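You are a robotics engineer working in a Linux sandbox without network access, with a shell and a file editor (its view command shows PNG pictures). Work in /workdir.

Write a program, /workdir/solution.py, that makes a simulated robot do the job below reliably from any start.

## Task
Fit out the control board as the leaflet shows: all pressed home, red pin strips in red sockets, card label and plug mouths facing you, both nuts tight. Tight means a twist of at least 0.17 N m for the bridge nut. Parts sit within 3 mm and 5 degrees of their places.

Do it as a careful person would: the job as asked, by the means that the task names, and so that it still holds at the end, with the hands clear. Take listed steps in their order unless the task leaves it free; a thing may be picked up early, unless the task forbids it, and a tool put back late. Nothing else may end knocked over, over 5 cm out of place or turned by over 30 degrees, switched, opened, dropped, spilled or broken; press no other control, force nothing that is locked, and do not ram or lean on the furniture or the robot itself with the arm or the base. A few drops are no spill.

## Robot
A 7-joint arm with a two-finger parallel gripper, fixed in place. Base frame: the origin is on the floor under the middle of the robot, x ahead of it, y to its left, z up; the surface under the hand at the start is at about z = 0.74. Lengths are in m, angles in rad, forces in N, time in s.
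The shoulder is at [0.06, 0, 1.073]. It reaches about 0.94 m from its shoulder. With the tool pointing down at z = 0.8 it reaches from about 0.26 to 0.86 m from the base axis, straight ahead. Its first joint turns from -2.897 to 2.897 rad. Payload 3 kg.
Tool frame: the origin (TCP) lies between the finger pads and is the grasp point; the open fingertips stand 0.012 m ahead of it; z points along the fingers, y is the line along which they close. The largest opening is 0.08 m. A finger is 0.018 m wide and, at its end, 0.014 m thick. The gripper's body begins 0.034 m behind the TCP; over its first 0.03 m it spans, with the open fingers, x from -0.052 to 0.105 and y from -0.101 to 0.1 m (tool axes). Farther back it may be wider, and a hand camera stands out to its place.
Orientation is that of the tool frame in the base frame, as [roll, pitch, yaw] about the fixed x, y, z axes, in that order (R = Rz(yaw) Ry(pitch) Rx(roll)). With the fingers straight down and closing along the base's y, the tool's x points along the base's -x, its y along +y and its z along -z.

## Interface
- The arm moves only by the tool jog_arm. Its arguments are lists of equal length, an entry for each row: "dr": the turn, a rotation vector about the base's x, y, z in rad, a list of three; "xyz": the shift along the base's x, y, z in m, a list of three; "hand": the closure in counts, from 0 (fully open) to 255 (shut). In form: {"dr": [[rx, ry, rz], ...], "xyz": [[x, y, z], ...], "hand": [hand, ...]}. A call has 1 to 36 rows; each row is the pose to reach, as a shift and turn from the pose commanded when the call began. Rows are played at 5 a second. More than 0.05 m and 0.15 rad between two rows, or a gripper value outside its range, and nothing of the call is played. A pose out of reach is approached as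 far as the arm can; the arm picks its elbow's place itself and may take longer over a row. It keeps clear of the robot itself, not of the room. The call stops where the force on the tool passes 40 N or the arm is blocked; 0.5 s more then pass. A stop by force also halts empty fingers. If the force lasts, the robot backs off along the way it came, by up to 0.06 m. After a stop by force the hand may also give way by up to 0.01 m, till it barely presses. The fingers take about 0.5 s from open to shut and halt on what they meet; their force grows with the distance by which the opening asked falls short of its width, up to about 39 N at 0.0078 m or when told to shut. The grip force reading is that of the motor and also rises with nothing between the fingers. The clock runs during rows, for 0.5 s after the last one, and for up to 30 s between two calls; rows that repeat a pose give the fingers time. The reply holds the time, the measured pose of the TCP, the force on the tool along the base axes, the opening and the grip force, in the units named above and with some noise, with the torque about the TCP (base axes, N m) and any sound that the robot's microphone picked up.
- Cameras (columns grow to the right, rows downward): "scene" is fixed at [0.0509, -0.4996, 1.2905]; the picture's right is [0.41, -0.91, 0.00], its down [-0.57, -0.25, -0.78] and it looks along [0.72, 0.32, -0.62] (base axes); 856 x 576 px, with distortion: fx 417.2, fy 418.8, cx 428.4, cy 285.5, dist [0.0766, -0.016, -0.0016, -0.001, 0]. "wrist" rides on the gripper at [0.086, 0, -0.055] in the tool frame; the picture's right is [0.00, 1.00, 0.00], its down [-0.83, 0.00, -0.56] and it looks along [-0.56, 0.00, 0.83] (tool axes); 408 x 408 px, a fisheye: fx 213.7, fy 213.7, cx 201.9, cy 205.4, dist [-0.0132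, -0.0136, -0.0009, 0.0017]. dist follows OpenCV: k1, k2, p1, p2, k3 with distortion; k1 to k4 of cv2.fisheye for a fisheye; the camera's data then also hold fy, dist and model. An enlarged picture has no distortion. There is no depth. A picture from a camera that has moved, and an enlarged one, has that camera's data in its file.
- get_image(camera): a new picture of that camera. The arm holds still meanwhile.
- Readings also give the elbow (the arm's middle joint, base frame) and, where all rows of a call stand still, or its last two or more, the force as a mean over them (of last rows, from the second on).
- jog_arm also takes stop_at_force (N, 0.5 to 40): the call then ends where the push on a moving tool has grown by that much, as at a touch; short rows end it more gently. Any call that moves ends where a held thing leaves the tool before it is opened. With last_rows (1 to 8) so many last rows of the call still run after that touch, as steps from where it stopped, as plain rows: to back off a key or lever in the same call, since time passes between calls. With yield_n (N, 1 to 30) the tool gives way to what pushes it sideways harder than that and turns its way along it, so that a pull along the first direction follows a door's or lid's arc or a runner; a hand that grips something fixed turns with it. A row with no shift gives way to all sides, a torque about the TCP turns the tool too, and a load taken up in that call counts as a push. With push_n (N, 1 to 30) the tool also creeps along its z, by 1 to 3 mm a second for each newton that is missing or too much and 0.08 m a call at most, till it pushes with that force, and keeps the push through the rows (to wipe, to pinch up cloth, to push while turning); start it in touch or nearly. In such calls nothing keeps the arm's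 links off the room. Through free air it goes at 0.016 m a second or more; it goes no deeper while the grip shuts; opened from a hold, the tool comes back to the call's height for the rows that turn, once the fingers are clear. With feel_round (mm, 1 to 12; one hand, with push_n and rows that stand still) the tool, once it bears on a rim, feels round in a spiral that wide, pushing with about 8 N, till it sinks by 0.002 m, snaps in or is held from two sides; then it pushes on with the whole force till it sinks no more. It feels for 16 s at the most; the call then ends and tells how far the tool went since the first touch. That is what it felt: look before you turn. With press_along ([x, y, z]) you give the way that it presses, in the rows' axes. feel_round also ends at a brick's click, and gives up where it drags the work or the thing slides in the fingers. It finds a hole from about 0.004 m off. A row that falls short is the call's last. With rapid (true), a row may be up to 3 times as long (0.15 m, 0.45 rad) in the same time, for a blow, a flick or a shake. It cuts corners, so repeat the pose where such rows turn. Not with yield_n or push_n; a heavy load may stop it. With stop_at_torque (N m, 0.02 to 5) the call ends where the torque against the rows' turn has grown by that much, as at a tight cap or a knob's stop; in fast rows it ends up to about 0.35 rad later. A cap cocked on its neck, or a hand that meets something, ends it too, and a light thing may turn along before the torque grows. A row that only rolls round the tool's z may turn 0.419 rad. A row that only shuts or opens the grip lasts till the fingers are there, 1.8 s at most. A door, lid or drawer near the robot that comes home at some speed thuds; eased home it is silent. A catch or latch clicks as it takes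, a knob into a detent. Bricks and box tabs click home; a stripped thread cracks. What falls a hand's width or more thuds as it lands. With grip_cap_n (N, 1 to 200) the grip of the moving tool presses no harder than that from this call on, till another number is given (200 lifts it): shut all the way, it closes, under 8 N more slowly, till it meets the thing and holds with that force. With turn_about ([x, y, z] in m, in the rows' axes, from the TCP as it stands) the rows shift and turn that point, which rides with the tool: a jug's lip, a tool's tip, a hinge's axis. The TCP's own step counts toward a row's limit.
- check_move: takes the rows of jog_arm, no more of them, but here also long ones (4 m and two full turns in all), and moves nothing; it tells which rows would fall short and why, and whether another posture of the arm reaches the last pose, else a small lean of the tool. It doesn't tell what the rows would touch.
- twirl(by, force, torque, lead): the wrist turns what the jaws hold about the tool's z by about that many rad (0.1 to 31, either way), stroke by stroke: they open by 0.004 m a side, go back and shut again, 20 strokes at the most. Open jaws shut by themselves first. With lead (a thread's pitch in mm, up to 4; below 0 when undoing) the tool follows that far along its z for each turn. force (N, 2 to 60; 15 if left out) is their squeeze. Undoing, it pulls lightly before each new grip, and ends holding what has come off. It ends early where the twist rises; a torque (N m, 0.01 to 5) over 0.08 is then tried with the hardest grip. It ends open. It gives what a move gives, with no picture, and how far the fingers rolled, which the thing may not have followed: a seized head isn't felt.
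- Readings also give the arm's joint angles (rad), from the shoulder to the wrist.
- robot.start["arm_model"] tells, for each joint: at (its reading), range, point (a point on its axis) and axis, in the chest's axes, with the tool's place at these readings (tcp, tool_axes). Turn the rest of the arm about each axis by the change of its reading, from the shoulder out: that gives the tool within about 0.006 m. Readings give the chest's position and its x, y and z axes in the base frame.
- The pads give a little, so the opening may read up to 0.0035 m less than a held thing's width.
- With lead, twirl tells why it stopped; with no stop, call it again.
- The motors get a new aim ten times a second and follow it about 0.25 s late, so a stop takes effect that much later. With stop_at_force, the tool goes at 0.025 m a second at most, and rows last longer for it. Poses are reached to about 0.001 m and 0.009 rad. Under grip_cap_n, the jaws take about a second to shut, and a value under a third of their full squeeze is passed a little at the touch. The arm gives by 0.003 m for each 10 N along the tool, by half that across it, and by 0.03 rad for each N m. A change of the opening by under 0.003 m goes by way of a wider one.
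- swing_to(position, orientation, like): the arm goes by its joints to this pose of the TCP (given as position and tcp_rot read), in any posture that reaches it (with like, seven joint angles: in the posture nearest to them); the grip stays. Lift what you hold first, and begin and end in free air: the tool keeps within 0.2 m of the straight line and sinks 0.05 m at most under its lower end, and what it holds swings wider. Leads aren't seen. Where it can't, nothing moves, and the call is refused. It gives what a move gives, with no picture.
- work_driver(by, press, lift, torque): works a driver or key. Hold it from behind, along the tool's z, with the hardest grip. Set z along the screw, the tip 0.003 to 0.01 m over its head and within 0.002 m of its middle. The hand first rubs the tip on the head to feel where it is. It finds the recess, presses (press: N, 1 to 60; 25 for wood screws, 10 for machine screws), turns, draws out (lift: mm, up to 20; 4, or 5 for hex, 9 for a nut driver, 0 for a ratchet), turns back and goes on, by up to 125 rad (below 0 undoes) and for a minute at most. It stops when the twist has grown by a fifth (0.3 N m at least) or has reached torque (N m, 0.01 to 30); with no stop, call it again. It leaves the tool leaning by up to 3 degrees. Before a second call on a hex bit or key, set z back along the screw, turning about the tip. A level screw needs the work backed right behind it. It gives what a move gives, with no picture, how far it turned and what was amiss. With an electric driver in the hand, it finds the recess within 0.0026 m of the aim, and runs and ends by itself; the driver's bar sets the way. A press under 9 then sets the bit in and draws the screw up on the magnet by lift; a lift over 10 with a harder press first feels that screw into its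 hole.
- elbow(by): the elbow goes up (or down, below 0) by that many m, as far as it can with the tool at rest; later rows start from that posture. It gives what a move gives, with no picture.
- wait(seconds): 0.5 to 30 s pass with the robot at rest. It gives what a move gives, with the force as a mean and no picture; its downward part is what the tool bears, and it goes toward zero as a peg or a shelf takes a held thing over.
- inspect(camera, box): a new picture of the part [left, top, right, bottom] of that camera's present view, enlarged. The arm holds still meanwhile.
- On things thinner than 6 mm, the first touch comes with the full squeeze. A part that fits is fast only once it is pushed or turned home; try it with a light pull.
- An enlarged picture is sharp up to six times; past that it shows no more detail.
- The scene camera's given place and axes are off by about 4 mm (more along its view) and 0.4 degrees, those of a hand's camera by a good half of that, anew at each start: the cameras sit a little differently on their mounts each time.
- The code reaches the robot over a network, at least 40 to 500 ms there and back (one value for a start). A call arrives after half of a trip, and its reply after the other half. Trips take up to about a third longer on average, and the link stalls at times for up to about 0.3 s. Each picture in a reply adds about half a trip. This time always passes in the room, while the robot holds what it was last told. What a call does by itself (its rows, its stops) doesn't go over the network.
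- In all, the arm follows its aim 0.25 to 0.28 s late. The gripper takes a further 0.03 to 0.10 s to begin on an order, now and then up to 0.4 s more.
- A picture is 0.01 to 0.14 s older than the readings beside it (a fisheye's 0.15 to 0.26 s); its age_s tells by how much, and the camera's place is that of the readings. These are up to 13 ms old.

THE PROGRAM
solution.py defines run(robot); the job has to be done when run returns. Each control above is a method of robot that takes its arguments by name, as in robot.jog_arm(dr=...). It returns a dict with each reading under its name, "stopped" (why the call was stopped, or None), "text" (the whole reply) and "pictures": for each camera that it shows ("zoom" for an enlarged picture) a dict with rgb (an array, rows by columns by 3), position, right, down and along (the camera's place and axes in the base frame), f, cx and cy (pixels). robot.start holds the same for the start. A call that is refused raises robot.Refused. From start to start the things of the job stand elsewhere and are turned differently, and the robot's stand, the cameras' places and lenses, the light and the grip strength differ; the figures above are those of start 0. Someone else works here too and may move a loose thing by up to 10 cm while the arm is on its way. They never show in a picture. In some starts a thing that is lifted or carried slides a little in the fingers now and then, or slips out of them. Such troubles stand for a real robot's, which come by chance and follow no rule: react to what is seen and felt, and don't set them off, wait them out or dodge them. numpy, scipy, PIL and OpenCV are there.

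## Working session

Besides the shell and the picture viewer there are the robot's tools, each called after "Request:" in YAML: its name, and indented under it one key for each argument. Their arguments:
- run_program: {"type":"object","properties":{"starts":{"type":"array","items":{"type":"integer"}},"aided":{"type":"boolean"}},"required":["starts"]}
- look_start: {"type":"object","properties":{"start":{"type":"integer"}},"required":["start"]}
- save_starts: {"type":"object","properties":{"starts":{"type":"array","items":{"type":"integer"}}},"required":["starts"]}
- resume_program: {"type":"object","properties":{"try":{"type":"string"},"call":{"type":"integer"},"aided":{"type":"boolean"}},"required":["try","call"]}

Start 0 reads:
clock: 0.0
position: [0.4048, 0.1805, 1.0138]
tcp_rot: [-3.142, 0.0, -3.141]
ft_force: [-0.1, 1.2, -1.4]
moment: [0.0, -0.02, 0.03]
opening: 0.0798
gripper_force: 0.1
joint angles: [0.473, -0.41, 0.009, 2.653, 0.005, 0.899, 0.478]
elbow: [0.0134, -0.0213, 1.3964]
chest position: [-0.0, 0.0, 1.0731]
chest axes: [[1.0, 0.0, 0.0], [0.0, 1.0, 0.0], [0.0, 0.0, 1.0]]
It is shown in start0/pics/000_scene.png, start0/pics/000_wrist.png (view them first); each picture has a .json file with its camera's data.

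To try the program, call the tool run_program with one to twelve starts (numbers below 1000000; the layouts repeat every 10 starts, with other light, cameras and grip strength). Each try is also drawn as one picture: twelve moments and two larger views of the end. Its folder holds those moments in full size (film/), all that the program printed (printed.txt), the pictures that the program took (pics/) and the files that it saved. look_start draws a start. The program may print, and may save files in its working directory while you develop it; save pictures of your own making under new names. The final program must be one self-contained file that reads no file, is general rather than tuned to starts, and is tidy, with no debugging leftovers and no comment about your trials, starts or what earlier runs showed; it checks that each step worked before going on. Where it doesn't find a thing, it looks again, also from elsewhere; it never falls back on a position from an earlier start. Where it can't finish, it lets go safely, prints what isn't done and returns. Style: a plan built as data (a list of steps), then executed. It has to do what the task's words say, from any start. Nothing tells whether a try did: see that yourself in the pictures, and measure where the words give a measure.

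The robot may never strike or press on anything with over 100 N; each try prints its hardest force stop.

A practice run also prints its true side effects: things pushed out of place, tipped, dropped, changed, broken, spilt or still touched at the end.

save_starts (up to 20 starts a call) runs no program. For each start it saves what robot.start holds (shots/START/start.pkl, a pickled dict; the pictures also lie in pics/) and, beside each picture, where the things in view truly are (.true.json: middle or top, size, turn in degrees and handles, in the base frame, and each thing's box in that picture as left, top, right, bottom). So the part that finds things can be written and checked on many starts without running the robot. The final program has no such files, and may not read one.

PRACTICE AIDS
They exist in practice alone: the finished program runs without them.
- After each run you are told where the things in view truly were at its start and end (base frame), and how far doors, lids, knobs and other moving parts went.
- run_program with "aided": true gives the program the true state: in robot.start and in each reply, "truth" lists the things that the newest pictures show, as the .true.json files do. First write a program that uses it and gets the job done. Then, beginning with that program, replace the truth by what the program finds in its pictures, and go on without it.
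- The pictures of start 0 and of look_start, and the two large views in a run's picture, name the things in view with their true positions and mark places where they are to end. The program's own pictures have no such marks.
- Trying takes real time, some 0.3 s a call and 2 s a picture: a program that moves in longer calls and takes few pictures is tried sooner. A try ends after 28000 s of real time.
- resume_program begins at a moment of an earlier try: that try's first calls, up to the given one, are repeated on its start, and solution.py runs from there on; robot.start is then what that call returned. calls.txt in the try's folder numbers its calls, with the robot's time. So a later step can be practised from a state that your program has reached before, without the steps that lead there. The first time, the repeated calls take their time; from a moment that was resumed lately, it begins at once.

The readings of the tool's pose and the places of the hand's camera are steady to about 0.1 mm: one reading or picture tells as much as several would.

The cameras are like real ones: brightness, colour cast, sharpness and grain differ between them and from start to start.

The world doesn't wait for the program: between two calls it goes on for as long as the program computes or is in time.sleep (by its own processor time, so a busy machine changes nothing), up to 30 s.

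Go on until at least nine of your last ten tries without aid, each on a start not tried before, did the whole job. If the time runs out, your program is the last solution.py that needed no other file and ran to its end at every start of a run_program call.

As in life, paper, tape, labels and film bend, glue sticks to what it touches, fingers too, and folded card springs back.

```bash
cd /workdir; ls -laR . | head -50; cat start0/pics/*.json; nproc; free -g; python3 -V
```

```text
.:
total 16
drwxr-xr-x  4 agent agent 4096 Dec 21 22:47 .
drwxr-xr-x 22 root  root  4096 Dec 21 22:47 ..
drwxr-xr-x  2 agent agent 4096 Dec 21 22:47 pics
drwxr-xr-x  3 agent agent 4096 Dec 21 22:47 start0

./pics:
total 8
drwxr-xr-x 2 agent agent 4096 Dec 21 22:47 .
drwxr-xr-x 4 agent agent 4096 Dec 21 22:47 ..

./start0:
total 12
drwxr-xr-x 3 agent agent 4096 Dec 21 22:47 .
drwxr-xr-x 4 agent agent 4096 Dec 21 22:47 ..
drwxr-xr-x 2 agent agent 4096 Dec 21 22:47 pics

./start0/pics:
total 848
drwxr-xr-x 2 agent agent   4096 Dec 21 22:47 .
drwxr-xr-x 3 agent agent   4096 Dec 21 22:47 ..
-rw-r--r-- 1 agent agent    275 Jan  1  1970 000_scene.json
-rw-r--r-- 1 agent agent 630226 Jan  1  1970 000_scene.png
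-rw-r--r-- 1 agent agent    275 Jan  1  1970 000_wrist.json
-rw-r--r-- 1 agent agent 218240 Jan  1  1970 000_wrist.png
{"position": [0.0509, -0.4996, 1.2905], "right": [0.4078, -0.9131, 0.0], "down": [-0.567, -0.2533, -0.7838], "along": [0.7157, 0.3196, -0.621], "f": 417.2, "cx": 428.4, "cy": 285.5, "fy": 418.8, "dist": [0.0766, -0.016, -0.0016, -0.001, 0], "model": "radial", "age_s": 0.112}{"position": [0.3195, 0.1807, 1.0696], "right": [0.0009, 1.0, -0.0008], "down": [0.8275, -0.0003, 0.5614], "along": [0.5614, -0.0012, -0.8275], "f": 213.7, "cx": 201.9, "cy": 205.4, "fy": 213.7, "dist": [-0.0132, -0.0136, -0.0009, 0.0017], "model": "fisheye", "age_s": 0.176}2
               total        used        free      shared  buff/cache   available
Mem:               3           0           3           0           0           3
Swap:              0           0           0
Python 3.13.15
```

View /workdir/start0/pics/000_scene.png

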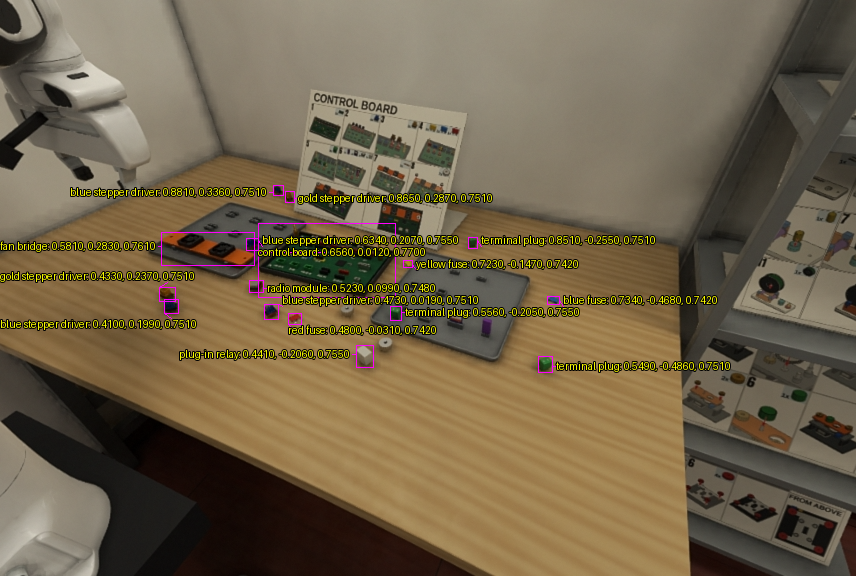

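View /workdir/start0/pics/000_wrist.png

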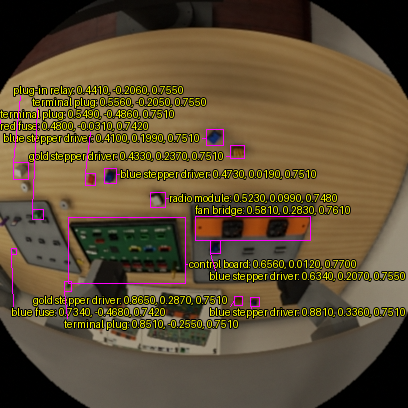

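Request:
save_starts:
  starts: [0,1,2,3,4,5,6,7,8,9]

```text
shots/0: start.pkl, pics/000_scene.true.json, pics/000_wrist.true.json
shots/1: start.pkl, pics/000_scene.true.json, pics/000_wrist.true.json
shots/2: start.pkl, pics/000_scene.true.json, pics/000_wrist.true.json
shots/3: start.pkl, pics/000_scene.true.json, pics/000_wrist.true.json
shots/4: start.pkl, pics/000_scene.true.json, pics/000_wrist.true.json
shots/5: start.pkl, pics/000_scene.true.json, pics/000_wrist.true.json
shots/6: start.pkl, pics/000_scene.true.json, pics/000_wrist.true.json
shots/7: start.pkl, pics/000_scene.true.json, pics/000_wrist.true.json
shots/8: start.pkl, pics/000_scene.true.json, pics/000_wrist.true.json
shots/9: start.pkl, pics/000_scene.true.json, pics/000_wrist.true.json
```

```bash
cd /workdir; ls -R shots | head -30; cat shots/0/pics/*.true.json; python3 -c "
import pickle
d=pickle.load(open('shots/0/start.pkl','rb'))
for k,v in d.items():
    if k!='pictures': print(k,':',v)
"; pip list 2>/dev/null
```

```text
shots:
0
1
2
3
4
5
6
7
8
9

shots/0:
pics
start.pkl

shots/0/pics:
000_scene.json
000_scene.png
000_scene.true.json
000_wrist.json
000_wrist.png
000_wrist.true.json

shots/1:
pics
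start.pkl

shots/1/pics:
000_scene.json
{"time_s": 0.0, "things": [{"name": "control board", "centre": [0.656, 0.012, 0.77], "size": [0.25, 0.156, 0.06], "yaw": -86.0, "tilt": 0, "foot_top_z": [0.74, 0.8], "box": [258, 223, 395, 297]}, {"name": "fan bridge", "centre": [0.581, 0.283, 0.761], "size": [0.232, 0.044, 0.014], "yaw": -90.0, "tilt": 0, "foot_top_z": [0.754, 0.768], "box": [161, 232, 254, 265]}, {"name": "blue stepper driver", "centre": [0.41, 0.199, 0.751], "size": [0.02, 0.016, 0.022], "yaw": -41.0, "tilt": 0, "foot_top_z": [0.74, 0.762], "box": [164, 299, 178, 313]}, {"name": "blue stepper driver", "centre": [0.881, 0.336, 0.751], "size": [0.02, 0.016, 0.022], "yaw": 78.0, "tilt": 0, "foot_top_z": [0.74, 0.762], "box": [273, 185, 283, 195]}, {"name": "blue stepper driver", "centre": [0.473, 0.019, 0.751], "size": [0.02, 0.016, 0.022], "yaw": 152.0, "tilt": 0, "foot_top_z": [0.74, 0.762], "box": [264, 304, 278, 319]}, {"name": "blue stepper driver", "centre": [0.634, 0.207, 0.755], "size": [0.02, 0.016, 0.022], "yaw": 162.0, "tilt": 0, "foot_top_z": [0.744, 0.766], "box": [246, 238, 258, 250]}, {"name": "gold stepper driver", "centre": [0.433, 0.237, 0.751], "size": [0.02, 0.016, 0.022], "yaw": 89.0, "tilt": 0, "foot_top_z": [0.74, 0.762], "box": [159, 287, 175, 301]}, {"name": "gold stepper driver", "centre": [0.865, 0.287, 0.751], "size": [0.02, 0.016, 0.022], "yaw": -120.0, "tilt": 0, "foot_top_z": [0.74, 0.762], "box": [285, 191, 294, 202]}, {"name": "red fuse", "centre": [0.48, -0.031, 0.742], "size": [0.019, 0.005, 0.019], "yaw": 152.0, "tilt": 87, "foot_top_z": [0.739, 0.745], "box": [288, 313, 301, 324]}, {"name": "blue fuse", "centre": [0.734, -0.468, 0.742], "size": [0.019, 0.005, 0.019], "yaw": -102.0, "tilt": 87, "foot_top_z": [0.739, 0.745], "box":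 [547, 296, 559, 304]}, {"name": "yellow fuse", "centre": [0.723, -0.147, 0.742], "size": [0.019, 0.005, 0.019], "yaw": 52.0, "tilt": 87, "foot_top_z": [0.739, 0.745], "box": [403, 260, 412, 267]}, {"name": "terminal plug", "centre": [0.549, -0.486, 0.751], "size": [0.017, 0.013, 0.023], "yaw": 134.0, "tilt": 0, "foot_top_z": [0.74, 0.763], "box": [538, 356, 552, 372]}, {"name": "terminal plug", "centre": [0.851, -0.255, 0.751], "size": [0.017, 0.013, 0.023], "yaw": 130.0, "tilt": 0, "foot_top_z": [0.74, 0.763], "box": [468, 237, 477, 248]}, {"name": "terminal plug", "centre": [0.556, -0.205, 0.755], "size": [0.017, 0.013, 0.023], "yaw": 89.0, "tilt": 0, "foot_top_z": [0.744, 0.767], "box": [390, 306, 401, 320]}, {"name": "plug-in relay", "centre": [0.441, -0.206, 0.755], "size": [0.023, 0.016, 0.03], "yaw": 69.0, "tilt": 0, "foot_top_z": [0.74, 0.77], "box": [356, 345, 373, 367]}, {"name": "radio module", "centre": [0.523, 0.099, 0.748], "size": [0.026, 0.021, 0.016], "yaw": -159.0, "tilt": 0, "foot_top_z": [0.74, 0.757], "box": [249, 280, 263, 292]}]}{"time_s": 0.0, "things": [{"name": "control board", "centre": [0.656, 0.012, 0.77], "size": [0.25, 0.156, 0.06], "yaw": -86.0, "tilt": 0, "foot_top_z": [0.74, 0.8], "box": [68, 217, 185, 283]}, {"name": "fan bridge", "centre": [0.581, 0.283, 0.761], "size": [0.232, 0.044, 0.014], "yaw": -90.0, "tilt": 0, "foot_top_z": [0.754, 0.768], "box": [195, 216, 310, 240]}, {"name": "blue stepper driver", "centre": [0.41, 0.199, 0.751], "size": [0.02, 0.016, 0.022], "yaw": -41.0, "tilt": 0, "foot_top_z": [0.74, 0.762], "box": [206, 129, 223, 145]}, {"name": "blue stepper driver", "centre": [0.881, 0.336, 0.751], "size": [0.02, 0.016, 0.022], "yaw": 78.0, "tilt": 0, "foot_top_z": [0.74, 0.762], "box": [250, 297, 259, 306]}, {"name":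 "blue stepper driver", "centre": [0.473, 0.019, 0.751], "size": [0.02, 0.016, 0.022], "yaw": 152.0, "tilt": 0, "foot_top_z": [0.74, 0.762], "box": [104, 168, 116, 183]}, {"name": "blue stepper driver", "centre": [0.634, 0.207, 0.755], "size": [0.02, 0.016, 0.022], "yaw": 162.0, "tilt": 0, "foot_top_z": [0.744, 0.766], "box": [210, 240, 220, 253]}, {"name": "gold stepper driver", "centre": [0.433, 0.237, 0.751], "size": [0.02, 0.016, 0.022], "yaw": 89.0, "tilt": 0, "foot_top_z": [0.74, 0.762], "box": [230, 145, 244, 158]}, {"name": "gold stepper driver", "centre": [0.865, 0.287, 0.751], "size": [0.02, 0.016, 0.022], "yaw": -120.0, "tilt": 0, "foot_top_z": [0.74, 0.762], "box": [234, 296, 242, 305]}, {"name": "red fuse", "centre": [0.48, -0.031, 0.742], "size": [0.019, 0.005, 0.019], "yaw": 152.0, "tilt": 87, "foot_top_z": [0.739, 0.745], "box": [85, 173, 95, 185]}, {"name": "blue fuse", "centre": [0.734, -0.468, 0.742], "size": [0.019, 0.005, 0.019], "yaw": -102.0, "tilt": 87, "foot_top_z": [0.739, 0.745], "box": [11, 248, 16, 254]}, {"name": "yellow fuse", "centre": [0.723, -0.147, 0.742], "size": [0.019, 0.005, 0.019], "yaw": 52.0, "tilt": 87, "foot_top_z": [0.739, 0.745]}, {"name": "terminal plug", "centre": [0.549, -0.486, 0.751], "size": [0.017, 0.013, 0.023], "yaw": 134.0, "tilt": 0, "foot_top_z": [0.74, 0.763], "box": [-17, 205, -12, 214]}, {"name": "terminal plug", "centre": [0.851, -0.255, 0.751], "size": [0.017, 0.013, 0.023], "yaw": 130.0, "tilt": 0, "foot_top_z": [0.74, 0.763], "box": [64, 281, 71, 291]}, {"name": "terminal plug", "centre": [0.556, -0.205, 0.755], "size": [0.017, 0.013, 0.023], "yaw": 89.0, "tilt": 0, "foot_top_z": [0.744, 0.767], "box": [32, 209, 43, 219]}, {"name": "plug-in relay", "centre": [0.441, -0.206, 0.755], "size": [0.023, 0.016, 0.03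], "yaw": 69.0, "tilt": 0, "foot_top_z": [0.74, 0.77], "box": [13, 162, 28, 179]}, {"name": "radio module", "centre": [0.523, 0.099, 0.748], "size": [0.026, 0.021, 0.016], "yaw": -159.0, "tilt": 0, "foot_top_z": [0.74, 0.757], "box": [150, 192, 165, 207]}]}stopped : None
text : clock: 0.0
position: [0.4048, 0.1805, 1.0138]
tcp_rot: [-3.142, 0.0, -3.141]
ft_force: [-0.1, 1.2, -1.4]
moment: [0.0, -0.02, 0.03]
opening: 0.0798
gripper_force: 0.1
joint angles: [0.473, -0.41, 0.009, 2.653, 0.005, 0.899, 0.478]
elbow: [0.0134, -0.0213, 1.3964]
chest position: [-0.0, 0.0, 1.0731]
chest axes: [[1.0, 0.0, 0.0], [0.0, 1.0, 0.0], [0.0, 0.0, 1.0]]
clock : 0.0
position : [0.4048, 0.1805, 1.0138]
tcp_rot : [-3.142, 0.0, -3.141]
ft_force : [-0.1, 1.2, -1.4]
moment : [0.0, -0.02, 0.03]
opening : 0.0798
gripper_force : 0.1
joint angles : [0.473, -0.41, 0.009, 2.653, 0.005, 0.899, 0.478]
elbow : [0.0134, -0.0213, 1.3964]
chest position : [-0.0, 0.0, 1.0731]
chest axes : [[1.0, 0.0, 0.0], [0.0, 1.0, 0.0], [0.0, 0.0, 1.0]]
arm_model : {'at': [0.47264, -0.41033, 0.00942, 2.6536, 0.00471, 0.89884, 0.47822], 'range': [[-2.86234, 2.86234], [-1.72788, 1.72788], [-2.86234, 2.86234], [0.10472, 3.03687], [-2.86234, 2.86234], [-0.57596, 3.12414], [-3.64774, 2.07694]], 'point': [[0.06, 0.0, 0.0], [0.06, 0.0, 0.0], [-0.0523, -0.0574, 0.2898], [0.0147, -0.0223, 0.3227], [0.3269, 0.14, 0.148], [0.3269, 0.14, 0.148], [0.405, 0.1805, 0.041]], 'axis': [[0.0, 0.0, 1.0], [-0.4552, 0.8904, 0.0], [-0.3552, -0.1816, 0.917], [-0.4629, 0.8864, -0.0038], [0.6946, 0.36, -0.6229], [-0.4602, 0.8878, 0.0], [-0.0004, -0.0002, -1.0]], 'slides': [False, False, False, False, False, False, False], 'tcp': [0.4049, 0.1805, -0.059], 'tool_axes': [[-1.0, 0.0, 0.0004], [0.0, 1.0, -0.0002], [-0.0004, -0.0002, -1.0]]}
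```

```bash
cd /workdir; python3 -c "
import json
for s in range(10):
    d=json.load(open(f'shots/{s}/pics/000_scene.true.json'))
    print('START',s, open(f'shots/{s}/pics/000_scene.json').read()[:60])
    import pickle
    p=pickle.load(open(f'shots/{s}/start.pkl','rb')); print(p['position'],p['tcp_rot'],p['chest position'] if 'chest position' in p else '')
    for t in d['things']: print('  ',t['name'],t['centre'],t['size'],t['yaw'],t['tilt'],t['foot_top_z'])
"
python3 -c "
from PIL import Image
ims=[Image.open(f'/workdir/shots/{s}/pics/000_scene.png') for s in range(10)]
for k in range(3):
    W=Image.new('RGB',(856*2,576*2))
    for i,im in enumerate(ims[4*k:4*k+4]): W.paste(im,((i%2)*856,(i//2)*576))
    W.save(f'/tmp/m{k}.png')
"; python3 -c "
import cv2,scipy,numpy;print(cv2.__version__,scipy.__version__,numpy.__version__)"; which gcc g++ cc; python3 -c "import torch"; python3 -c "import sklearn"; python3 -c "import matplotlib";python3 -c "import mujoco"
```

```text
START 0 {"position": [0.0509, -0.4996, 1.2905], "right": [0.4078, -0
[0.4048, 0.1805, 1.0138] [-3.142, 0.0, -3.141] [-0.0, 0.0, 1.0731]
   control board [0.656, 0.012, 0.77] [0.25, 0.156, 0.06] -86.0 0 [0.74, 0.8]
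   fan bridge [0.581, 0.283, 0.761] [0.232, 0.044, 0.014] -90.0 0 [0.754, 0.768]
   blue stepper driver [0.41, 0.199, 0.751] [0.02, 0.016, 0.022] -41.0 0 [0.74, 0.762]
   blue stepper driver [0.881, 0.336, 0.751] [0.02, 0.016, 0.022] 78.0 0 [0.74, 0.762]
   blue stepper driver [0.473, 0.019, 0.751] [0.02, 0.016, 0.022] 152.0 0 [0.74, 0.762]
   blue stepper driver [0.634, 0.207, 0.755] [0.02, 0.016, 0.022] 162.0 0 [0.744, 0.766]
   gold stepper driver [0.433, 0.237, 0.751] [0.02, 0.016, 0.022] 89.0 0 [0.74, 0.762]
   gold stepper driver [0.865, 0.287, 0.751] [0.02, 0.016, 0.022] -120.0 0 [0.74, 0.762]
   red fuse [0.48, -0.031, 0.742] [0.019, 0.005, 0.019] 152.0 87 [0.739, 0.745]
   blue fuse [0.734, -0.468, 0.742] [0.019, 0.005, 0.019] -102.0 87 [0.739, 0.745]
   yellow fuse [0.723, -0.147, 0.742] [0.019, 0.005, 0.019] 52.0 87 [0.739, 0.745]
   terminal plug [0.549, -0.486, 0.751] [0.017, 0.013, 0.023] 134.0 0 [0.74, 0.763]
   terminal plug [0.851, -0.255, 0.751] [0.017, 0.013, 0.023] 130.0 0 [0.74, 0.763]
   terminal plug [0.556, -0.205, 0.755] [0.017, 0.013, 0.023] 89.0 0 [0.744, 0.767]
   plug-in relay [0.441, -0.206, 0.755] [0.023, 0.016, 0.03] 69.0 0 [0.74, 0.77]
   radio module [0.523, 0.099, 0.748] [0.026, 0.021, 0.016] -159.0 0 [0.74, 0.757]
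START 1 {"position": [0.2208, 0.4996, 1.2905], "right": [-0.429, -0.
[0.4069, -0.0045, 1.0399] [3.141, 0.0, -3.14] [-0.0, -0.0, 1.0729]
   control board [0.646, 0.061, 0.77] [0.25, 0.156, 0.06] -92.0 0 [0.74, 0.8]
   fan bridge [0.581, 0.333, 0.761] [0.232, 0.044, 0.014] -90.0 0 [0.754, 0.768]
   blue stepper driver [0.829, 0.296, 0.751] [0.02, 0.016, 0.022] 89.0 0 [0.74, 0.762]
   blue stepper driver [0.768, -0.011, 0.751] [0.02, 0.016, 0.022] -17.0 0 [0.74, 0.762]
   blue stepper driver [0.531, 0.112, 0.751] [0.02, 0.016, 0.022] -144.0 0 [0.74, 0.762]
   blue stepper driver [0.395, 0.245, 0.751] [0.02, 0.016, 0.022] 150.0 0 [0.74, 0.762]
   gold stepper driver [0.754, 0.471, 0.751] [0.02, 0.016, 0.022] -13.0 0 [0.74, 0.762]
   gold stepper driver [0.507, 0.424, 0.75] [0.02, 0.016, 0.022] -161.0 105 [0.737, 0.762]
   red fuse [0.476, -0.273, 0.742] [0.019, 0.005, 0.019] -118.0 87 [0.739, 0.745]
   blue fuse [0.708, -0.241, 0.746] [0.019, 0.005, 0.019] -67.0 87 [0.743, 0.749]
   yellow fuse [0.542, -0.14, 0.746] [0.019, 0.005, 0.019] 93.0 87 [0.743, 0.749]
   terminal plug [0.472, 0.083, 0.751] [0.017, 0.013, 0.023] -174.0 0 [0.74, 0.763]
   terminal plug [0.479, -0.008, 0.751] [0.017, 0.013, 0.023] 103.0 0 [0.74, 0.763]
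   terminal plug [0.77, -0.074, 0.751] [0.017, 0.013, 0.023] 33.0 0 [0.74, 0.763]
   plug-in relay [0.79, -0.309, 0.755] [0.023, 0.016, 0.03] -64.0 0 [0.74, 0.77]
   radio module [0.732, -0.42, 0.748] [0.026, 0.021, 0.016] -138.0 0 [0.74, 0.757]
START 2 {"position": [0.0508, 0.6496, 1.2904], "right": [-0.5129, -0
[0.5404, 0.0087, 0.9829] [-3.142, 0.0, -3.14] [0.0, -0.0001, 1.073]
   control board [0.648, 0.103, 0.77] [0.25, 0.156, 0.06] -95.0 0 [0.74, 0.8]
   fan bridge [0.5, 0.123, 0.747] [0.232, 0.044, 0.014] 84.0 0 [0.74, 0.754]
   blue stepper driver [0.736, 0.571, 0.751] [0.02, 0.016, 0.022] 19.0 0 [0.74, 0.762]
   blue stepper driver [0.634, 0.527, 0.751] [0.02, 0.016, 0.022] 41.0 0 [0.74, 0.762]
   blue stepper driver [0.736, 0.528, 0.747] [0.02, 0.016, 0.022] 179.0 98 [0.738, 0.757]
   blue stepper driver [0.754, 0.358, 0.755] [0.02, 0.016, 0.022] -133.0 0 [0.744, 0.766]
   gold stepper driver [0.473, 0.296, 0.751] [0.02, 0.016, 0.022] 103.0 0 [0.74, 0.762]
   gold stepper driver [0.667, 0.432, 0.755] [0.02, 0.016, 0.022] 131.0 0 [0.744, 0.766]
   red fuse [0.401, -0.138, 0.742] [0.019, 0.005, 0.019] 145.0 87 [0.739, 0.745]
   blue fuse [0.771, -0.029, 0.742] [0.019, 0.005, 0.019] -139.0 87 [0.739, 0.745]
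   yellow fuse [0.553, -0.283, 0.746] [0.019, 0.005, 0.019] 146.0 87 [0.743, 0.749]
   terminal plug [0.674, -0.127, 0.755] [0.017, 0.013, 0.023] 44.0 0 [0.744, 0.767]
   terminal plug [0.82, -0.204, 0.751] [0.017, 0.013, 0.023] 180.0 0 [0.74, 0.763]
   terminal plug [0.776, 0.038, 0.751] [0.017, 0.013, 0.023] 35.0 0 [0.74, 0.763]
   plug-in relay [0.638, -0.38, 0.755] [0.023, 0.016, 0.03] -113.0 0 [0.74, 0.77]
   radio module [0.543, -0.145, 0.752] [0.026, 0.021, 0.016] 117.0 0 [0.744, 0.76]
START 3 {"position": [0.0506, 0.4991, 1.4505], "right": [-0.8359, -0
[0.2873, -0.4378, 0.9915] [3.142, 0.0, -3.142] [-0.0001, -0.0001, 1.0731]
   control board [0.669, -0.003, 0.77] [0.25, 0.156, 0.06] -86.0 0 [0.74, 0.8]
   fan bridge [0.518, 0.321, 0.758] [0.232, 0.044, 0.014] -28.0 6 [0.74, 0.776]
   blue stepper driver [0.555, 0.147, 0.751] [0.02, 0.016, 0.022] 0.0 0 [0.74, 0.762]
   blue stepper driver [0.737, 0.301, 0.758] [0.02, 0.016, 0.022] -132.0 2 [0.747, 0.769]
   blue stepper driver [0.784, 0.09, 0.751] [0.02, 0.016, 0.022] -14.0 0 [0.74, 0.762]
   blue stepper driver [0.675, 0.459, 0.751] [0.02, 0.016, 0.022] 69.0 0 [0.74, 0.762]
   gold stepper driver [0.555, -0.01, 0.751] [0.02, 0.016, 0.022] -131.0 0 [0.74, 0.762]
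   gold stepper driver [0.558, 0.107, 0.751] [0.02, 0.016, 0.022] 117.0 0 [0.74, 0.762]
   red fuse [0.624, -0.208, 0.746] [0.019, 0.005, 0.019] 70.0 87 [0.743, 0.749]
   blue fuse [0.451, -0.244, 0.742] [0.019, 0.005, 0.019] 139.0 87 [0.739, 0.745]
   terminal plug [0.768, -0.228, 0.755] [0.017, 0.013, 0.023] -75.0 0 [0.744, 0.767]
   terminal plug [0.504, -0.305, 0.751] [0.017, 0.013, 0.023] -27.0 0 [0.74, 0.763]
   terminal plug [0.622, -0.249, 0.755] [0.017, 0.013, 0.023] 33.0 0 [0.744, 0.767]
   plug-in relay [0.403, -0.327, 0.755] [0.023, 0.016, 0.03] -146.0 0 [0.74, 0.77]
   radio module [0.633, -0.475, 0.748] [0.026, 0.021, 0.016] 4.0 0 [0.74, 0.757]
   memory card [0.582, -0.317, 0.76] [0.024, 0.002, 0.032] -90.0 3 [0.744, 0.776]
START 4 {"position": [0.4007, -0.4994, 1.2903], "right": [0.6877, -0
[0.4125, 0.3787, 1.0226] [3.141, 0.0, -3.141] [0.0, -0.0, 1.073]
   control board [0.684, 0.05, 0.77] [0.25, 0.156, 0.06] -90.0 0 [0.74, 0.8]
   fan bridge [0.546, 0.304, 0.76] [0.232, 0.044, 0.014] -87.0 3 [0.752, 0.768]
   blue stepper driver [0.735, 0.231, 0.755] [0.02, 0.016, 0.022] 53.0 0 [0.744, 0.766]
   blue stepper driver [0.867, 0.355, 0.751] [0.02, 0.016, 0.022] 33.0 0 [0.74, 0.762]
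   blue stepper driver [0.82, 0.323, 0.751] [0.02, 0.016, 0.022] -42.0 0 [0.74, 0.762]
   blue stepper driver [0.703, 0.535, 0.751] [0.02, 0.016, 0.022] 61.0 0 [0.74, 0.762]
   gold stepper driver [0.536, 0.11, 0.751] [0.02, 0.016, 0.022] 139.0 0 [0.74, 0.762]
   gold stepper driver [0.687, 0.296, 0.755] [0.02, 0.016, 0.022] -143.0 0 [0.744, 0.766]
   red fuse [0.731, -0.09, 0.742] [0.019, 0.005, 0.019] 96.0 87 [0.739, 0.745]
   blue fuse [0.505, 0.011, 0.742] [0.019, 0.005, 0.019] -122.0 87 [0.739, 0.745]
   yellow fuse [0.546, -0.055, 0.742] [0.019, 0.005, 0.019] -34.0 87 [0.739, 0.745]
   terminal plug [0.438, -0.015, 0.751] [0.017, 0.013, 0.023] 130.0 0 [0.74, 0.763]
   terminal plug [0.617, -0.143, 0.75] [0.017, 0.013, 0.023] -92.0 90 [0.744, 0.757]
   terminal plug [0.678, -0.144, 0.755] [0.017, 0.013, 0.023] -120.0 0 [0.744, 0.767]
   plug-in relay [0.648, -0.409, 0.748] [0.023, 0.016, 0.03] -178.0 90 [0.74, 0.756]
   radio module [0.478, -0.39, 0.748] [0.026, 0.021, 0.016] -71.0 0 [0.74, 0.757]
START 5 {"position": [0.2206, -0.4993, 1.2904], "right": [0.7605, -0
[0.4464, 0.0761, 0.9936] [-3.142, 0.0, -3.142] [0.0001, 0.0002, 1.073]
   control board [0.662, 0.053, 0.77] [0.25, 0.156, 0.06] 88.0 0 [0.74, 0.8]
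   fan bridge [0.518, 0.411, 0.759] [0.232, 0.044, 0.014] -45.0 7 [0.74, 0.777]
   blue stepper driver [0.453, 0.206, 0.751] [0.02, 0.016, 0.022] -79.0 0 [0.74, 0.762]
   blue stepper driver [0.809, 0.287, 0.751] [0.02, 0.016, 0.022] 172.0 0 [0.74, 0.762]
   blue stepper driver [0.747, 0.441, 0.755] [0.02, 0.016, 0.022] 73.0 0 [0.744, 0.766]
   blue stepper driver [0.653, 0.398, 0.751] [0.02, 0.016, 0.022] -160.0 98 [0.742, 0.761]
   gold stepper driver [0.784, 0.195, 0.751] [0.02, 0.016, 0.022] 125.0 0 [0.74, 0.762]
   gold stepper driver [0.849, 0.357, 0.751] [0.02, 0.016, 0.022] 159.0 0 [0.74, 0.762]
   red fuse [0.534, 0.032, 0.742] [0.019, 0.005, 0.019] 158.0 87 [0.739, 0.745]
   blue fuse [0.55, -0.384, 0.742] [0.019, 0.005, 0.019] -179.0 87 [0.739, 0.745]
   yellow fuse [0.791, -0.224, 0.742] [0.019, 0.005, 0.019] -175.0 87 [0.739, 0.745]
   terminal plug [0.541, -0.336, 0.755] [0.017, 0.013, 0.023] -80.0 0 [0.744, 0.767]
   terminal plug [0.46, -0.017, 0.751] [0.017, 0.013, 0.023] 19.0 0 [0.74, 0.763]
   terminal plug [0.614, -0.265, 0.755] [0.017, 0.013, 0.023] -53.0 0 [0.744, 0.767]
   plug-in relay [0.511, -0.189, 0.755] [0.023, 0.016, 0.03] -29.0 0 [0.74, 0.77]
   radio module [0.732, -0.327, 0.752] [0.026, 0.021, 0.016] -91.0 0 [0.744, 0.76]
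START 6 {"position": [0.0507, 0.4993, 1.2905], "right": [-0.6665, -0
[0.3919, 0.1219, 1.0698] [3.141, 0.0, -3.142] [0.0, 0.0001, 1.0731]
   control board [0.519, -0.033, 0.77] [0.25, 0.156, 0.06] 4.0 0 [0.74, 0.8]
   fan bridge [0.506, 0.216, 0.754] [0.232, 0.044, 0.014] -89.0 20 [0.74, 0.768]
   blue stepper driver [0.83, 0.312, 0.751] [0.02, 0.016, 0.022] 131.0 0 [0.74, 0.762]
   blue stepper driver [0.742, -0.007, 0.751] [0.02, 0.016, 0.022] 14.0 0 [0.74, 0.762]
   blue stepper driver [0.749, 0.114, 0.751] [0.02, 0.016, 0.022] -155.0 0 [0.74, 0.762]
   blue stepper driver [0.718, 0.166, 0.757] [0.02, 0.016, 0.022] -22.0 0 [0.746, 0.768]
   gold stepper driver [0.594, 0.234, 0.755] [0.02, 0.016, 0.022] -134.0 0 [0.744, 0.766]
   gold stepper driver [0.622, 0.375, 0.755] [0.02, 0.016, 0.022] -173.0 0 [0.744, 0.766]
   red fuse [0.719, 0.051, 0.742] [0.019, 0.005, 0.019] 98.0 87 [0.739, 0.745]
   blue fuse [0.767, -0.245, 0.742] [0.019, 0.005, 0.019] -173.0 87 [0.739, 0.745]
   yellow fuse [0.718, -0.147, 0.742] [0.019, 0.005, 0.019] -94.0 87 [0.739, 0.745]
   terminal plug [0.523, -0.38, 0.755] [0.017, 0.013, 0.023] -57.0 0 [0.744, 0.767]
   terminal plug [0.659, 0.08, 0.751] [0.017, 0.013, 0.023] -112.0 0 [0.74, 0.763]
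   terminal plug [0.667, -0.307, 0.755] [0.017, 0.013, 0.023] 176.0 0 [0.744, 0.767]
   plug-in relay [0.64, 0.125, 0.755] [0.023, 0.016, 0.03] -41.0 0 [0.74, 0.77]
   radio module [0.512, -0.235, 0.753] [0.026, 0.021, 0.016] 104.0 6 [0.744, 0.762]
START 7 {"position": [0.0509, -0.6492, 1.2909], "right": [0.6767, -0
[0.4403, -0.2032, 1.0891] [3.141, 0.0, 3.141] [-0.0001, -0.0, 1.073]
   control board [0.578, 0.009, 0.77] [0.25, 0.156, 0.06] -166.0 0 [0.74, 0.8]
   fan bridge [0.543, 0.258, 0.76] [0.232, 0.044, 0.014] -61.0 2 [0.75, 0.77]
   blue stepper driver [0.789, 0.334, 0.751] [0.02, 0.016, 0.022] 133.0 0 [0.74, 0.762]
   blue stepper driver [0.722, 0.472, 0.751] [0.02, 0.016, 0.022] 33.0 0 [0.74, 0.762]
   blue stepper driver [0.747, 0.144, 0.751] [0.02, 0.016, 0.022] -115.0 0 [0.74, 0.762]
   blue stepper driver [0.705, 0.373, 0.755] [0.02, 0.016, 0.022] 49.0 0 [0.744, 0.766]
   gold stepper driver [0.609, 0.393, 0.755] [0.02, 0.016, 0.022] 2.0 0 [0.744, 0.766]
   gold stepper driver [0.787, 0.114, 0.751] [0.02, 0.016, 0.022] -87.0 0 [0.74, 0.762]
   red fuse [0.686, -0.184, 0.746] [0.019, 0.005, 0.019] -180.0 87 [0.743, 0.749]
   blue fuse [0.642, -0.353, 0.746] [0.019, 0.005, 0.019] -40.0 87 [0.743, 0.749]
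   yellow fuse [0.627, -0.178, 0.746] [0.019, 0.005, 0.019] 69.0 87 [0.743, 0.749]
   terminal plug [0.69, -0.219, 0.755] [0.017, 0.013, 0.023] -59.0 0 [0.744, 0.767]
   terminal plug [0.766, -0.286, 0.755] [0.017, 0.013, 0.023] -118.0 0 [0.744, 0.767]
   terminal plug [0.664, -0.145, 0.751] [0.017, 0.013, 0.023] 156.0 0 [0.74, 0.763]
   plug-in relay [0.684, -0.495, 0.755] [0.023, 0.016, 0.03] -116.0 0 [0.74, 0.77]
   radio module [0.545, -0.178, 0.752] [0.026, 0.021, 0.016] -164.0 0 [0.744, 0.76]
START 8 {"position": [0.0503, -0.649, 1.4506], "right": [0.9558, -0.
[0.3815, 0.1431, 1.0673] [3.141, 0.0, 3.141] [0.0, 0.0002, 1.0729]
   control board [0.633, 0.094, 0.77] [0.25, 0.156, 0.06] -86.0 0 [0.74, 0.8]
   fan bridge [0.537, 0.381, 0.759] [0.232, 0.044, 0.014] -119.0 4 [0.747, 0.772]
   blue stepper driver [0.747, 0.344, 0.755] [0.02, 0.016, 0.022] 68.0 0 [0.744, 0.766]
   blue stepper driver [0.44, 0.139, 0.751] [0.02, 0.016, 0.022] 72.0 0 [0.74, 0.762]
   blue stepper driver [0.758, 0.146, 0.751] [0.02, 0.016, 0.022] 72.0 0 [0.74, 0.762]
   blue stepper driver [0.765, 0.304, 0.755] [0.02, 0.016, 0.022] 114.0 0 [0.744, 0.766]
   gold stepper driver [0.66, 0.277, 0.755] [0.02, 0.016, 0.022] -19.0 0 [0.744, 0.766]
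   gold stepper driver [0.462, 0.234, 0.751] [0.02, 0.016, 0.022] 109.0 0 [0.74, 0.762]
   red fuse [0.551, -0.295, 0.746] [0.019, 0.005, 0.019] 98.0 87 [0.743, 0.749]
   blue fuse [0.703, -0.112, 0.746] [0.019, 0.005, 0.019] -119.0 87 [0.743, 0.749]
   yellow fuse [0.771, 0.107, 0.742] [0.019, 0.005, 0.019] 6.0 87 [0.739, 0.745]
   terminal plug [0.457, -0.095, 0.751] [0.017, 0.013, 0.023] -42.0 0 [0.74, 0.763]
   terminal plug [0.873, -0.23, 0.751] [0.017, 0.013, 0.023] 42.0 0 [0.74, 0.763]
   terminal plug [0.707, -0.357, 0.751] [0.017, 0.013, 0.023] 95.0 0 [0.74, 0.763]
   plug-in relay [0.8, -0.179, 0.755] [0.023, 0.016, 0.03] -114.0 0 [0.74, 0.77]
   radio module [0.41, -0.073, 0.748] [0.026, 0.021, 0.016] 152.0 0 [0.74, 0.757]
START 9 {"position": [0.0509, -0.6493, 1.4508], "right": [0.5565, -0
[0.3904, 0.1267, 1.0873] [3.142, 0.0, 3.142] [-0.0001, 0.0003, 1.0729]
   control board [0.661, 0.048, 0.77] [0.25, 0.156, 0.06] -90.0 0 [0.74, 0.8]
   fan bridge [0.469, 0.402, 0.747] [0.232, 0.044, 0.014] -98.0 0 [0.74, 0.754]
   blue stepper driver [0.728, 0.435, 0.755] [0.02, 0.016, 0.022] -22.0 0 [0.744, 0.766]
   blue stepper driver [0.568, 0.356, 0.755] [0.02, 0.016, 0.022] 66.0 0 [0.744, 0.766]
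   blue stepper driver [0.66, 0.345, 0.755] [0.02, 0.016, 0.022] 91.0 0 [0.744, 0.766]
   blue stepper driver [0.716, 0.393, 0.755] [0.02, 0.016, 0.022] 77.0 0 [0.744, 0.766]
   gold stepper driver [0.655, 0.383, 0.755] [0.02, 0.016, 0.022] 97.0 0 [0.744, 0.766]
   gold stepper driver [0.495, 0.087, 0.751] [0.02, 0.016, 0.022] 136.0 0 [0.74, 0.762]
   red fuse [0.865, -0.275, 0.742] [0.019, 0.005, 0.019] 24.0 87 [0.739, 0.745]
   blue fuse [0.536, -0.29, 0.75] [0.019, 0.005, 0.019] 91.0 112 [0.744, 0.756]
   yellow fuse [0.694, -0.277, 0.746] [0.019, 0.005, 0.019] -83.0 87 [0.743, 0.749]
   terminal plug [0.618, -0.138, 0.755] [0.017, 0.013, 0.023] -69.0 0 [0.744, 0.767]
   terminal plug [0.559, 0.054, 0.751] [0.017, 0.013, 0.023] 92.0 0 [0.74, 0.763]
   terminal plug [0.771, -0.076, 0.751] [0.017, 0.013, 0.023] 61.0 0 [0.74, 0.763]
   plug-in relay [0.508, -0.131, 0.755] [0.023, 0.016, 0.03] 153.0 0 [0.74, 0.77]
   radio module [0.745, -0.388, 0.75] [0.026, 0.021, 0.016] -4.0 114 [0.737, 0.763]
4.12.0 1.16.1 2.3.5which: no gcc in (/usr/local/sbin:/usr/local/bin:/usr/sbin:/usr/bin:/sbin:/bin)
which: no g++ in (/usr/local/sbin:/usr/local/bin:/usr/sbin:/usr/bin:/sbin:/bin)
which: no cc in (/usr/local/sbin:/usr/local/bin:/usr/sbin:/usr/bin:/sbin:/bin)
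Traceback (most recent call last):
  File "<string>", line 1, in <module>
    import torch
ModuleNotFoundError: No module named 'torch'
Traceback (most recent call last):
  File "<string>", line 1, in <module>
    import sklearn
ModuleNotFoundError: No module named 'sklearn'
Traceback (most recent call last):
  File "<string>", line 1, in <module>
    import matplotlib
ModuleNotFoundError: No module named 'matplotlib'
```

View /tmp/m0.png

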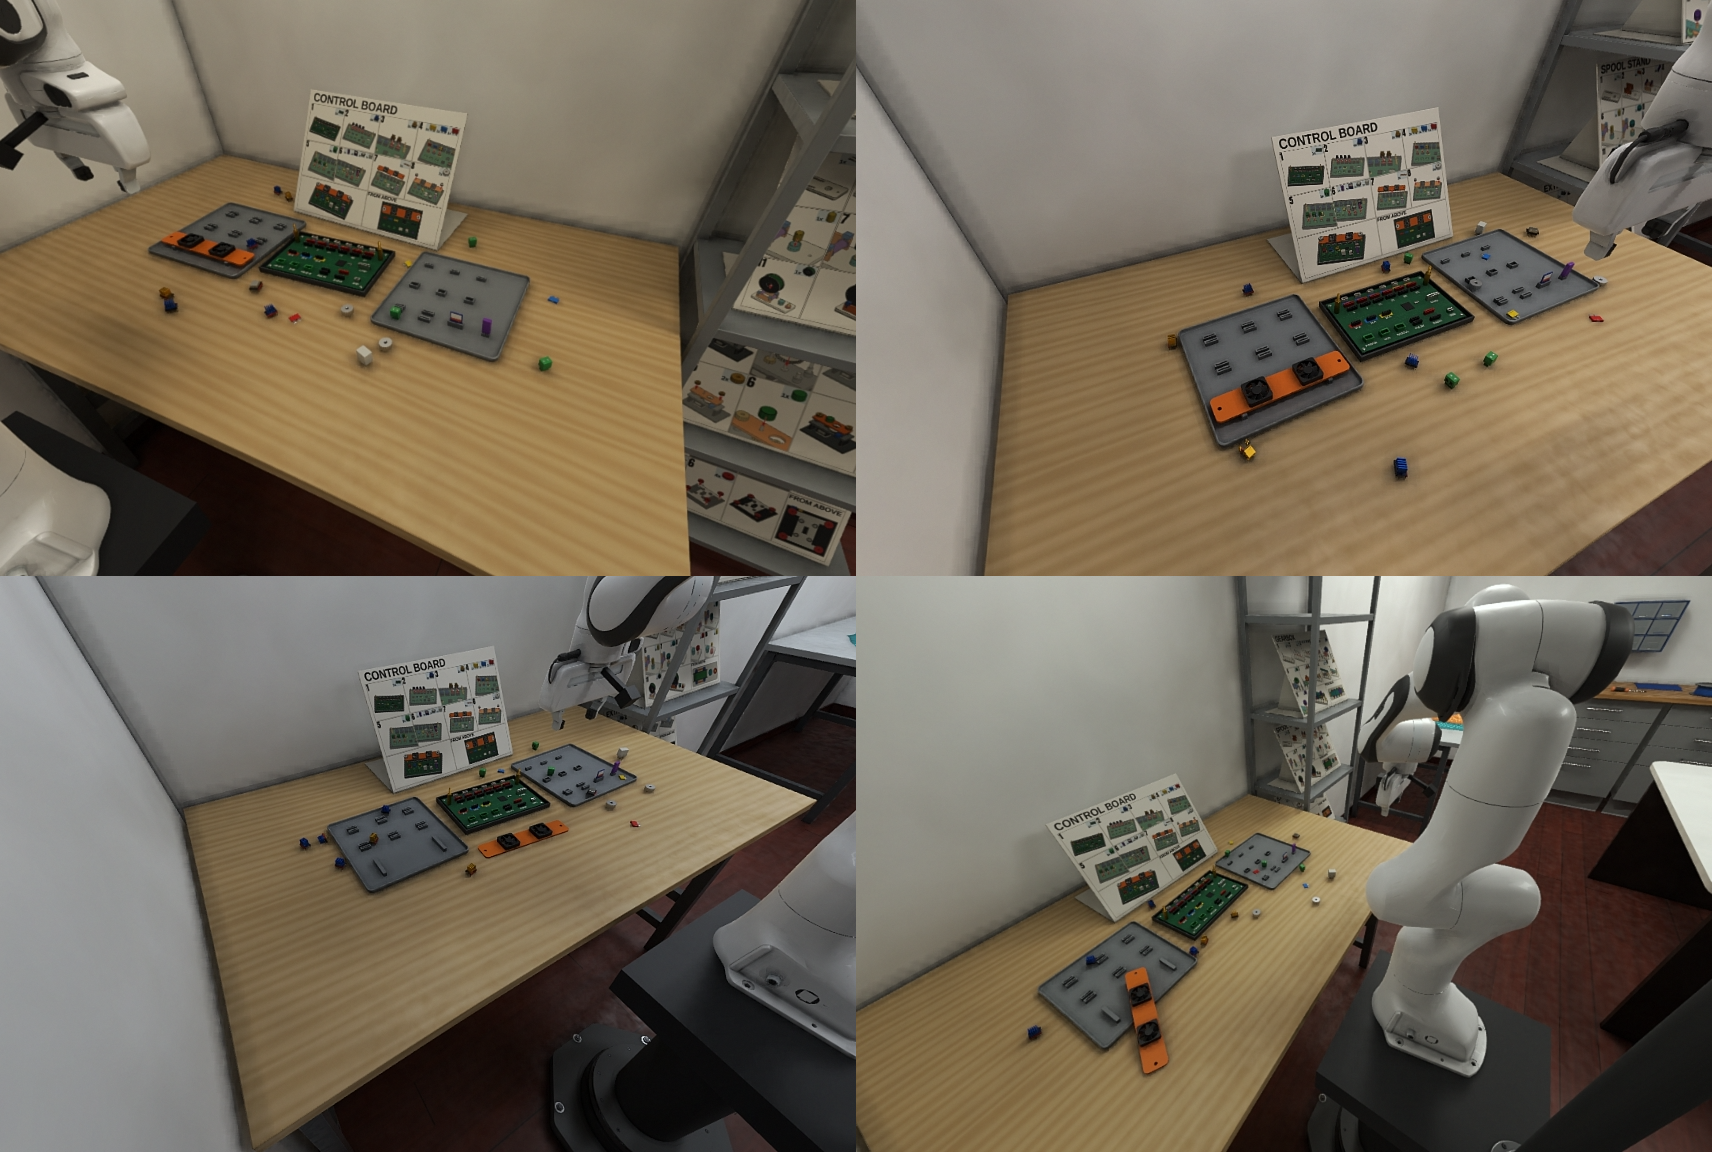

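```bash
cd /workdir; cat > solution.py <<'EOF'
import numpy as np
from scipy.spatial.transform import Rotation as Rot
def run(robot):
    print(robot.start['pictures']['wrist'].keys())
    r=robot.inspect(camera='scene', box=[290,85,475,250])
    print(r['text']); print({k:v for k,v in r['pictures']['zoom'].items() if k!='rgb'}, r['pictures']['zoom']['rgb'].shape)
    print(r.keys())
    r=robot.swing_to(position=[0.62,0.02,0.93], orientation=[np.pi,0,np.pi])
    print(r['text'])
    r=robot.get_image(camera='wrist')
    print(r['text'])
    R=Rot.from_euler('y',-25,degrees=True)*Rot.from_euler('xyz',[np.pi,0,np.pi])
    r=robot.swing_to(position=[0.66,0.10,0.95], orientation=list(R.as_euler('xyz')))
    print(r['text'])
    r=robot.get_image(camera='wrist')
    r=robot.jog_arm(dr=[[0,0,0]],xyz=[[0,0,0]],hand=[0])
    print(r['text'], r['pictures'].keys())
    print(r.get('truth'))
EOF
```

```text
(no output)
```

Request:
run_program:
  starts: [0]
  aided: true

```text
start 0: the program ran to its end; ended at 6 s after 6 calls; force stops 0; side effects: none; picture: runs/002_start0/film.png
truly, at the start (base frame, m): control board middle [0.656, 0.012, 0.77], turned -86.0 degrees; fan bridge middle [0.581, 0.283, 0.761], turned -90.0 degrees; blue stepper driver middle [0.41, 0.199, 0.751], turned -41.0 degrees; blue stepper driver middle [0.881, 0.336, 0.751], turned 78.0 degrees; blue stepper driver middle [0.473, 0.019, 0.751], turned 152.0 degrees; blue stepper driver middle [0.634, 0.207, 0.755], turned 162.0 degrees; gold stepper driver middle [0.433, 0.237, 0.751], turned 89.0 degrees; gold stepper driver middle [0.865, 0.287, 0.751], turned -120.0 degrees; red fuse middle [0.48, -0.031, 0.742], turned 152.0 degrees; blue fuse middle [0.734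, -0.468, 0.742], turned -102.0 degrees; yellow fuse middle [0.723, -0.147, 0.742], turned 52.0 degrees; terminal plug middle [0.549, -0.486, 0.751], turned 134.0 degrees; terminal plug middle [0.851, -0.255, 0.751], turned 130.0 degrees; terminal plug middle [0.556, -0.205, 0.755], turned 89.0 degrees; plug-in relay middle [0.441, -0.206, 0.755], turned 69.0 degrees; radio module middle [0.523, 0.099, 0.748], turned -159.0 degrees
truly, at the end (base frame, m): control board middle [0.656, 0.012, 0.77], turned -86.0 degrees; fan bridge middle [0.581, 0.283, 0.761], turned -90.0 degrees; blue stepper driver middle [0.41, 0.199, 0.751], turned -41.0 degrees; blue stepper driver middle [0.881, 0.336, 0.751], turned 78.0 degrees; blue stepper driver middle [0.473, 0.019, 0.751], turned 152.0 degrees; blue stepper driver middle [0.634, 0.207, 0.755], turned 162.0 degrees; gold stepper driver middle [0.433, 0.237, 0.751], turned 89.0 degrees; gold stepper driver middle [0.865, 0.287, 0.751], turned -120.0 degrees; red fuse middle [0.48, -0.031, 0.742], turned 152.0 degrees; blue fuse middle [0.734, -0.468, 0.742], turned -102.0 degrees; yellow fuse middle [0.723, -0.147, 0.742], turned 52.0 degrees; terminal plug middle [0.549, -0.486, 0.751], turned 134.0 degrees; terminal plug middle [0.851, -0.255, 0.751], turned 130.0 degrees; terminal plug middle [0.556, -0.205, 0.755], turned 89.0 degrees; plug-in relay middle [0.441, -0.206, 0.755], turned 69.0 degrees; radio module middle [0.523, 0.099, 0.748], turned -159.0 degrees
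 turn about the tool's z of: [2.618, -4.712]
chest position: [-0.0, 0.0, 1.0731]
chest axes: [[1.0, 0.0, 0.0], [0.0, 1.0, 0.0], [0.0, 0.0, 1.0]] dict_keys([])
[{'name': 'control board', 'centre': [0.656, 0.012, 0.77], 'size': [0.25, 0.156, 0.06], 'yaw': -86.0, 'tilt': 0, 'foot_top_z': [0.74, 0.8]}, {'name': 'fan bridge', 'centre': [0.581, 0.283, 0.761], 'size': [0.232, 0.044, 0.014], 'yaw': -90.0, 'tilt': 0, 'foot_top_z': [0.754, 0.768]}, {'name': 'blue stepper driver', 'centre': [0.41, 0.199, 0.751], 'size': [0.02, 0.016, 0.022], 'yaw': -41.0, 'tilt': 0, 'foot_top_z': [0.74, 0.762]}, {'name': 'blue stepper driver', 'centre': [0.881, 0.336, 0.751], 'size': [0.02, 0.016, 0.022], 'yaw': 78.0, 'tilt': 0, 'foot_top_z': [0.74, 0.762]}, {'name': 'blue stepper driver', 'centre': [0.473, 0.019, 0.751], 'size': [0.02, 0.016, 0.022], 'yaw': 152.0, 'tilt': 0, 'foot_top_z': [0.74, 0.762]}, {'name': 'blue stepper driver', 'centre': [0.634, 0.207, 0.755], 'size': [0.02, 0.016, 0.022], 'yaw': 162.0, 'tilt': 0, 'foot_top_z': [0.744, 0.766]}, {'name': 'gold stepper driver', 'centre': [0.433, 0.237, 0.751], 'size': [0.02, 0.016, 0.022], 'yaw': 89.0, 'tilt': 0, 'foot_top_z': [0.74, 0.762]}, {'name': 'gold stepper driver', 'centre': [0.865, 0.287, 0.751], 'size': [0.02, 0.016, 0.022], 'yaw': -120.0, 'tilt': 0, 'foot_top_z': [0.74, 0.762]}, {'name': 'red fuse', 'centre': [0.48, -0.031, 0.742], 'size': [0.019, 0.005, 0.019], 'yaw': 152.0, 'tilt': 87, 'foot_top_z': [0.739, 0.745]}, {'name': 'blue fuse', 'centre': [0.734, -0.468, 0.742], 'size': [0.019, 0.005, 0.019], 'yaw': -102.0, 'tilt': 87, 'foot_top_z': [0.739, 0.745]}, {'name': 'yellow fuse', 'centre': [0.723, -0.147, 0.742], 'size': [0.019, 0.005, 0.019], 'yaw': 52.0, 'tilt': 87, 'foot_top_z': [0.739, 0.745]}, {'name': 'terminal plug', 'centre':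 [0.549, -0.486, 0.751], 'size': [0.017, 0.013, 0.023], 'yaw': 134.0, 'tilt': 0, 'foot_top_z': [0.74, 0.763]}, {'name': 'terminal plug', 'centre': [0.851, -0.255, 0.751], 'size': [0.017, 0.013, 0.023], 'yaw': 130.0, 'tilt': 0, 'foot_top_z': [0.74, 0.763]}, {'name': 'terminal plug', 'centre': [0.556, -0.205, 0.755], 'size': [0.017, 0.013, 0.023], 'yaw': 89.0, 'tilt': 0, 'foot_top_z': [0.744, 0.767]}, {'name': 'plug-in relay', 'centre': [0.441, -0.206, 0.755], 'size': [0.023, 0.016, 0.03], 'yaw': 69.0, 'tilt': 0, 'foot_top_z': [0.74, 0.77]}, {'name': 'radio module', 'centre': [0.523, 0.099, 0.748], 'size': [0.026, 0.021, 0.016], 'yaw': -159.0, 'tilt': 0, 'foot_top_z': [0.74, 0.757]}]
```

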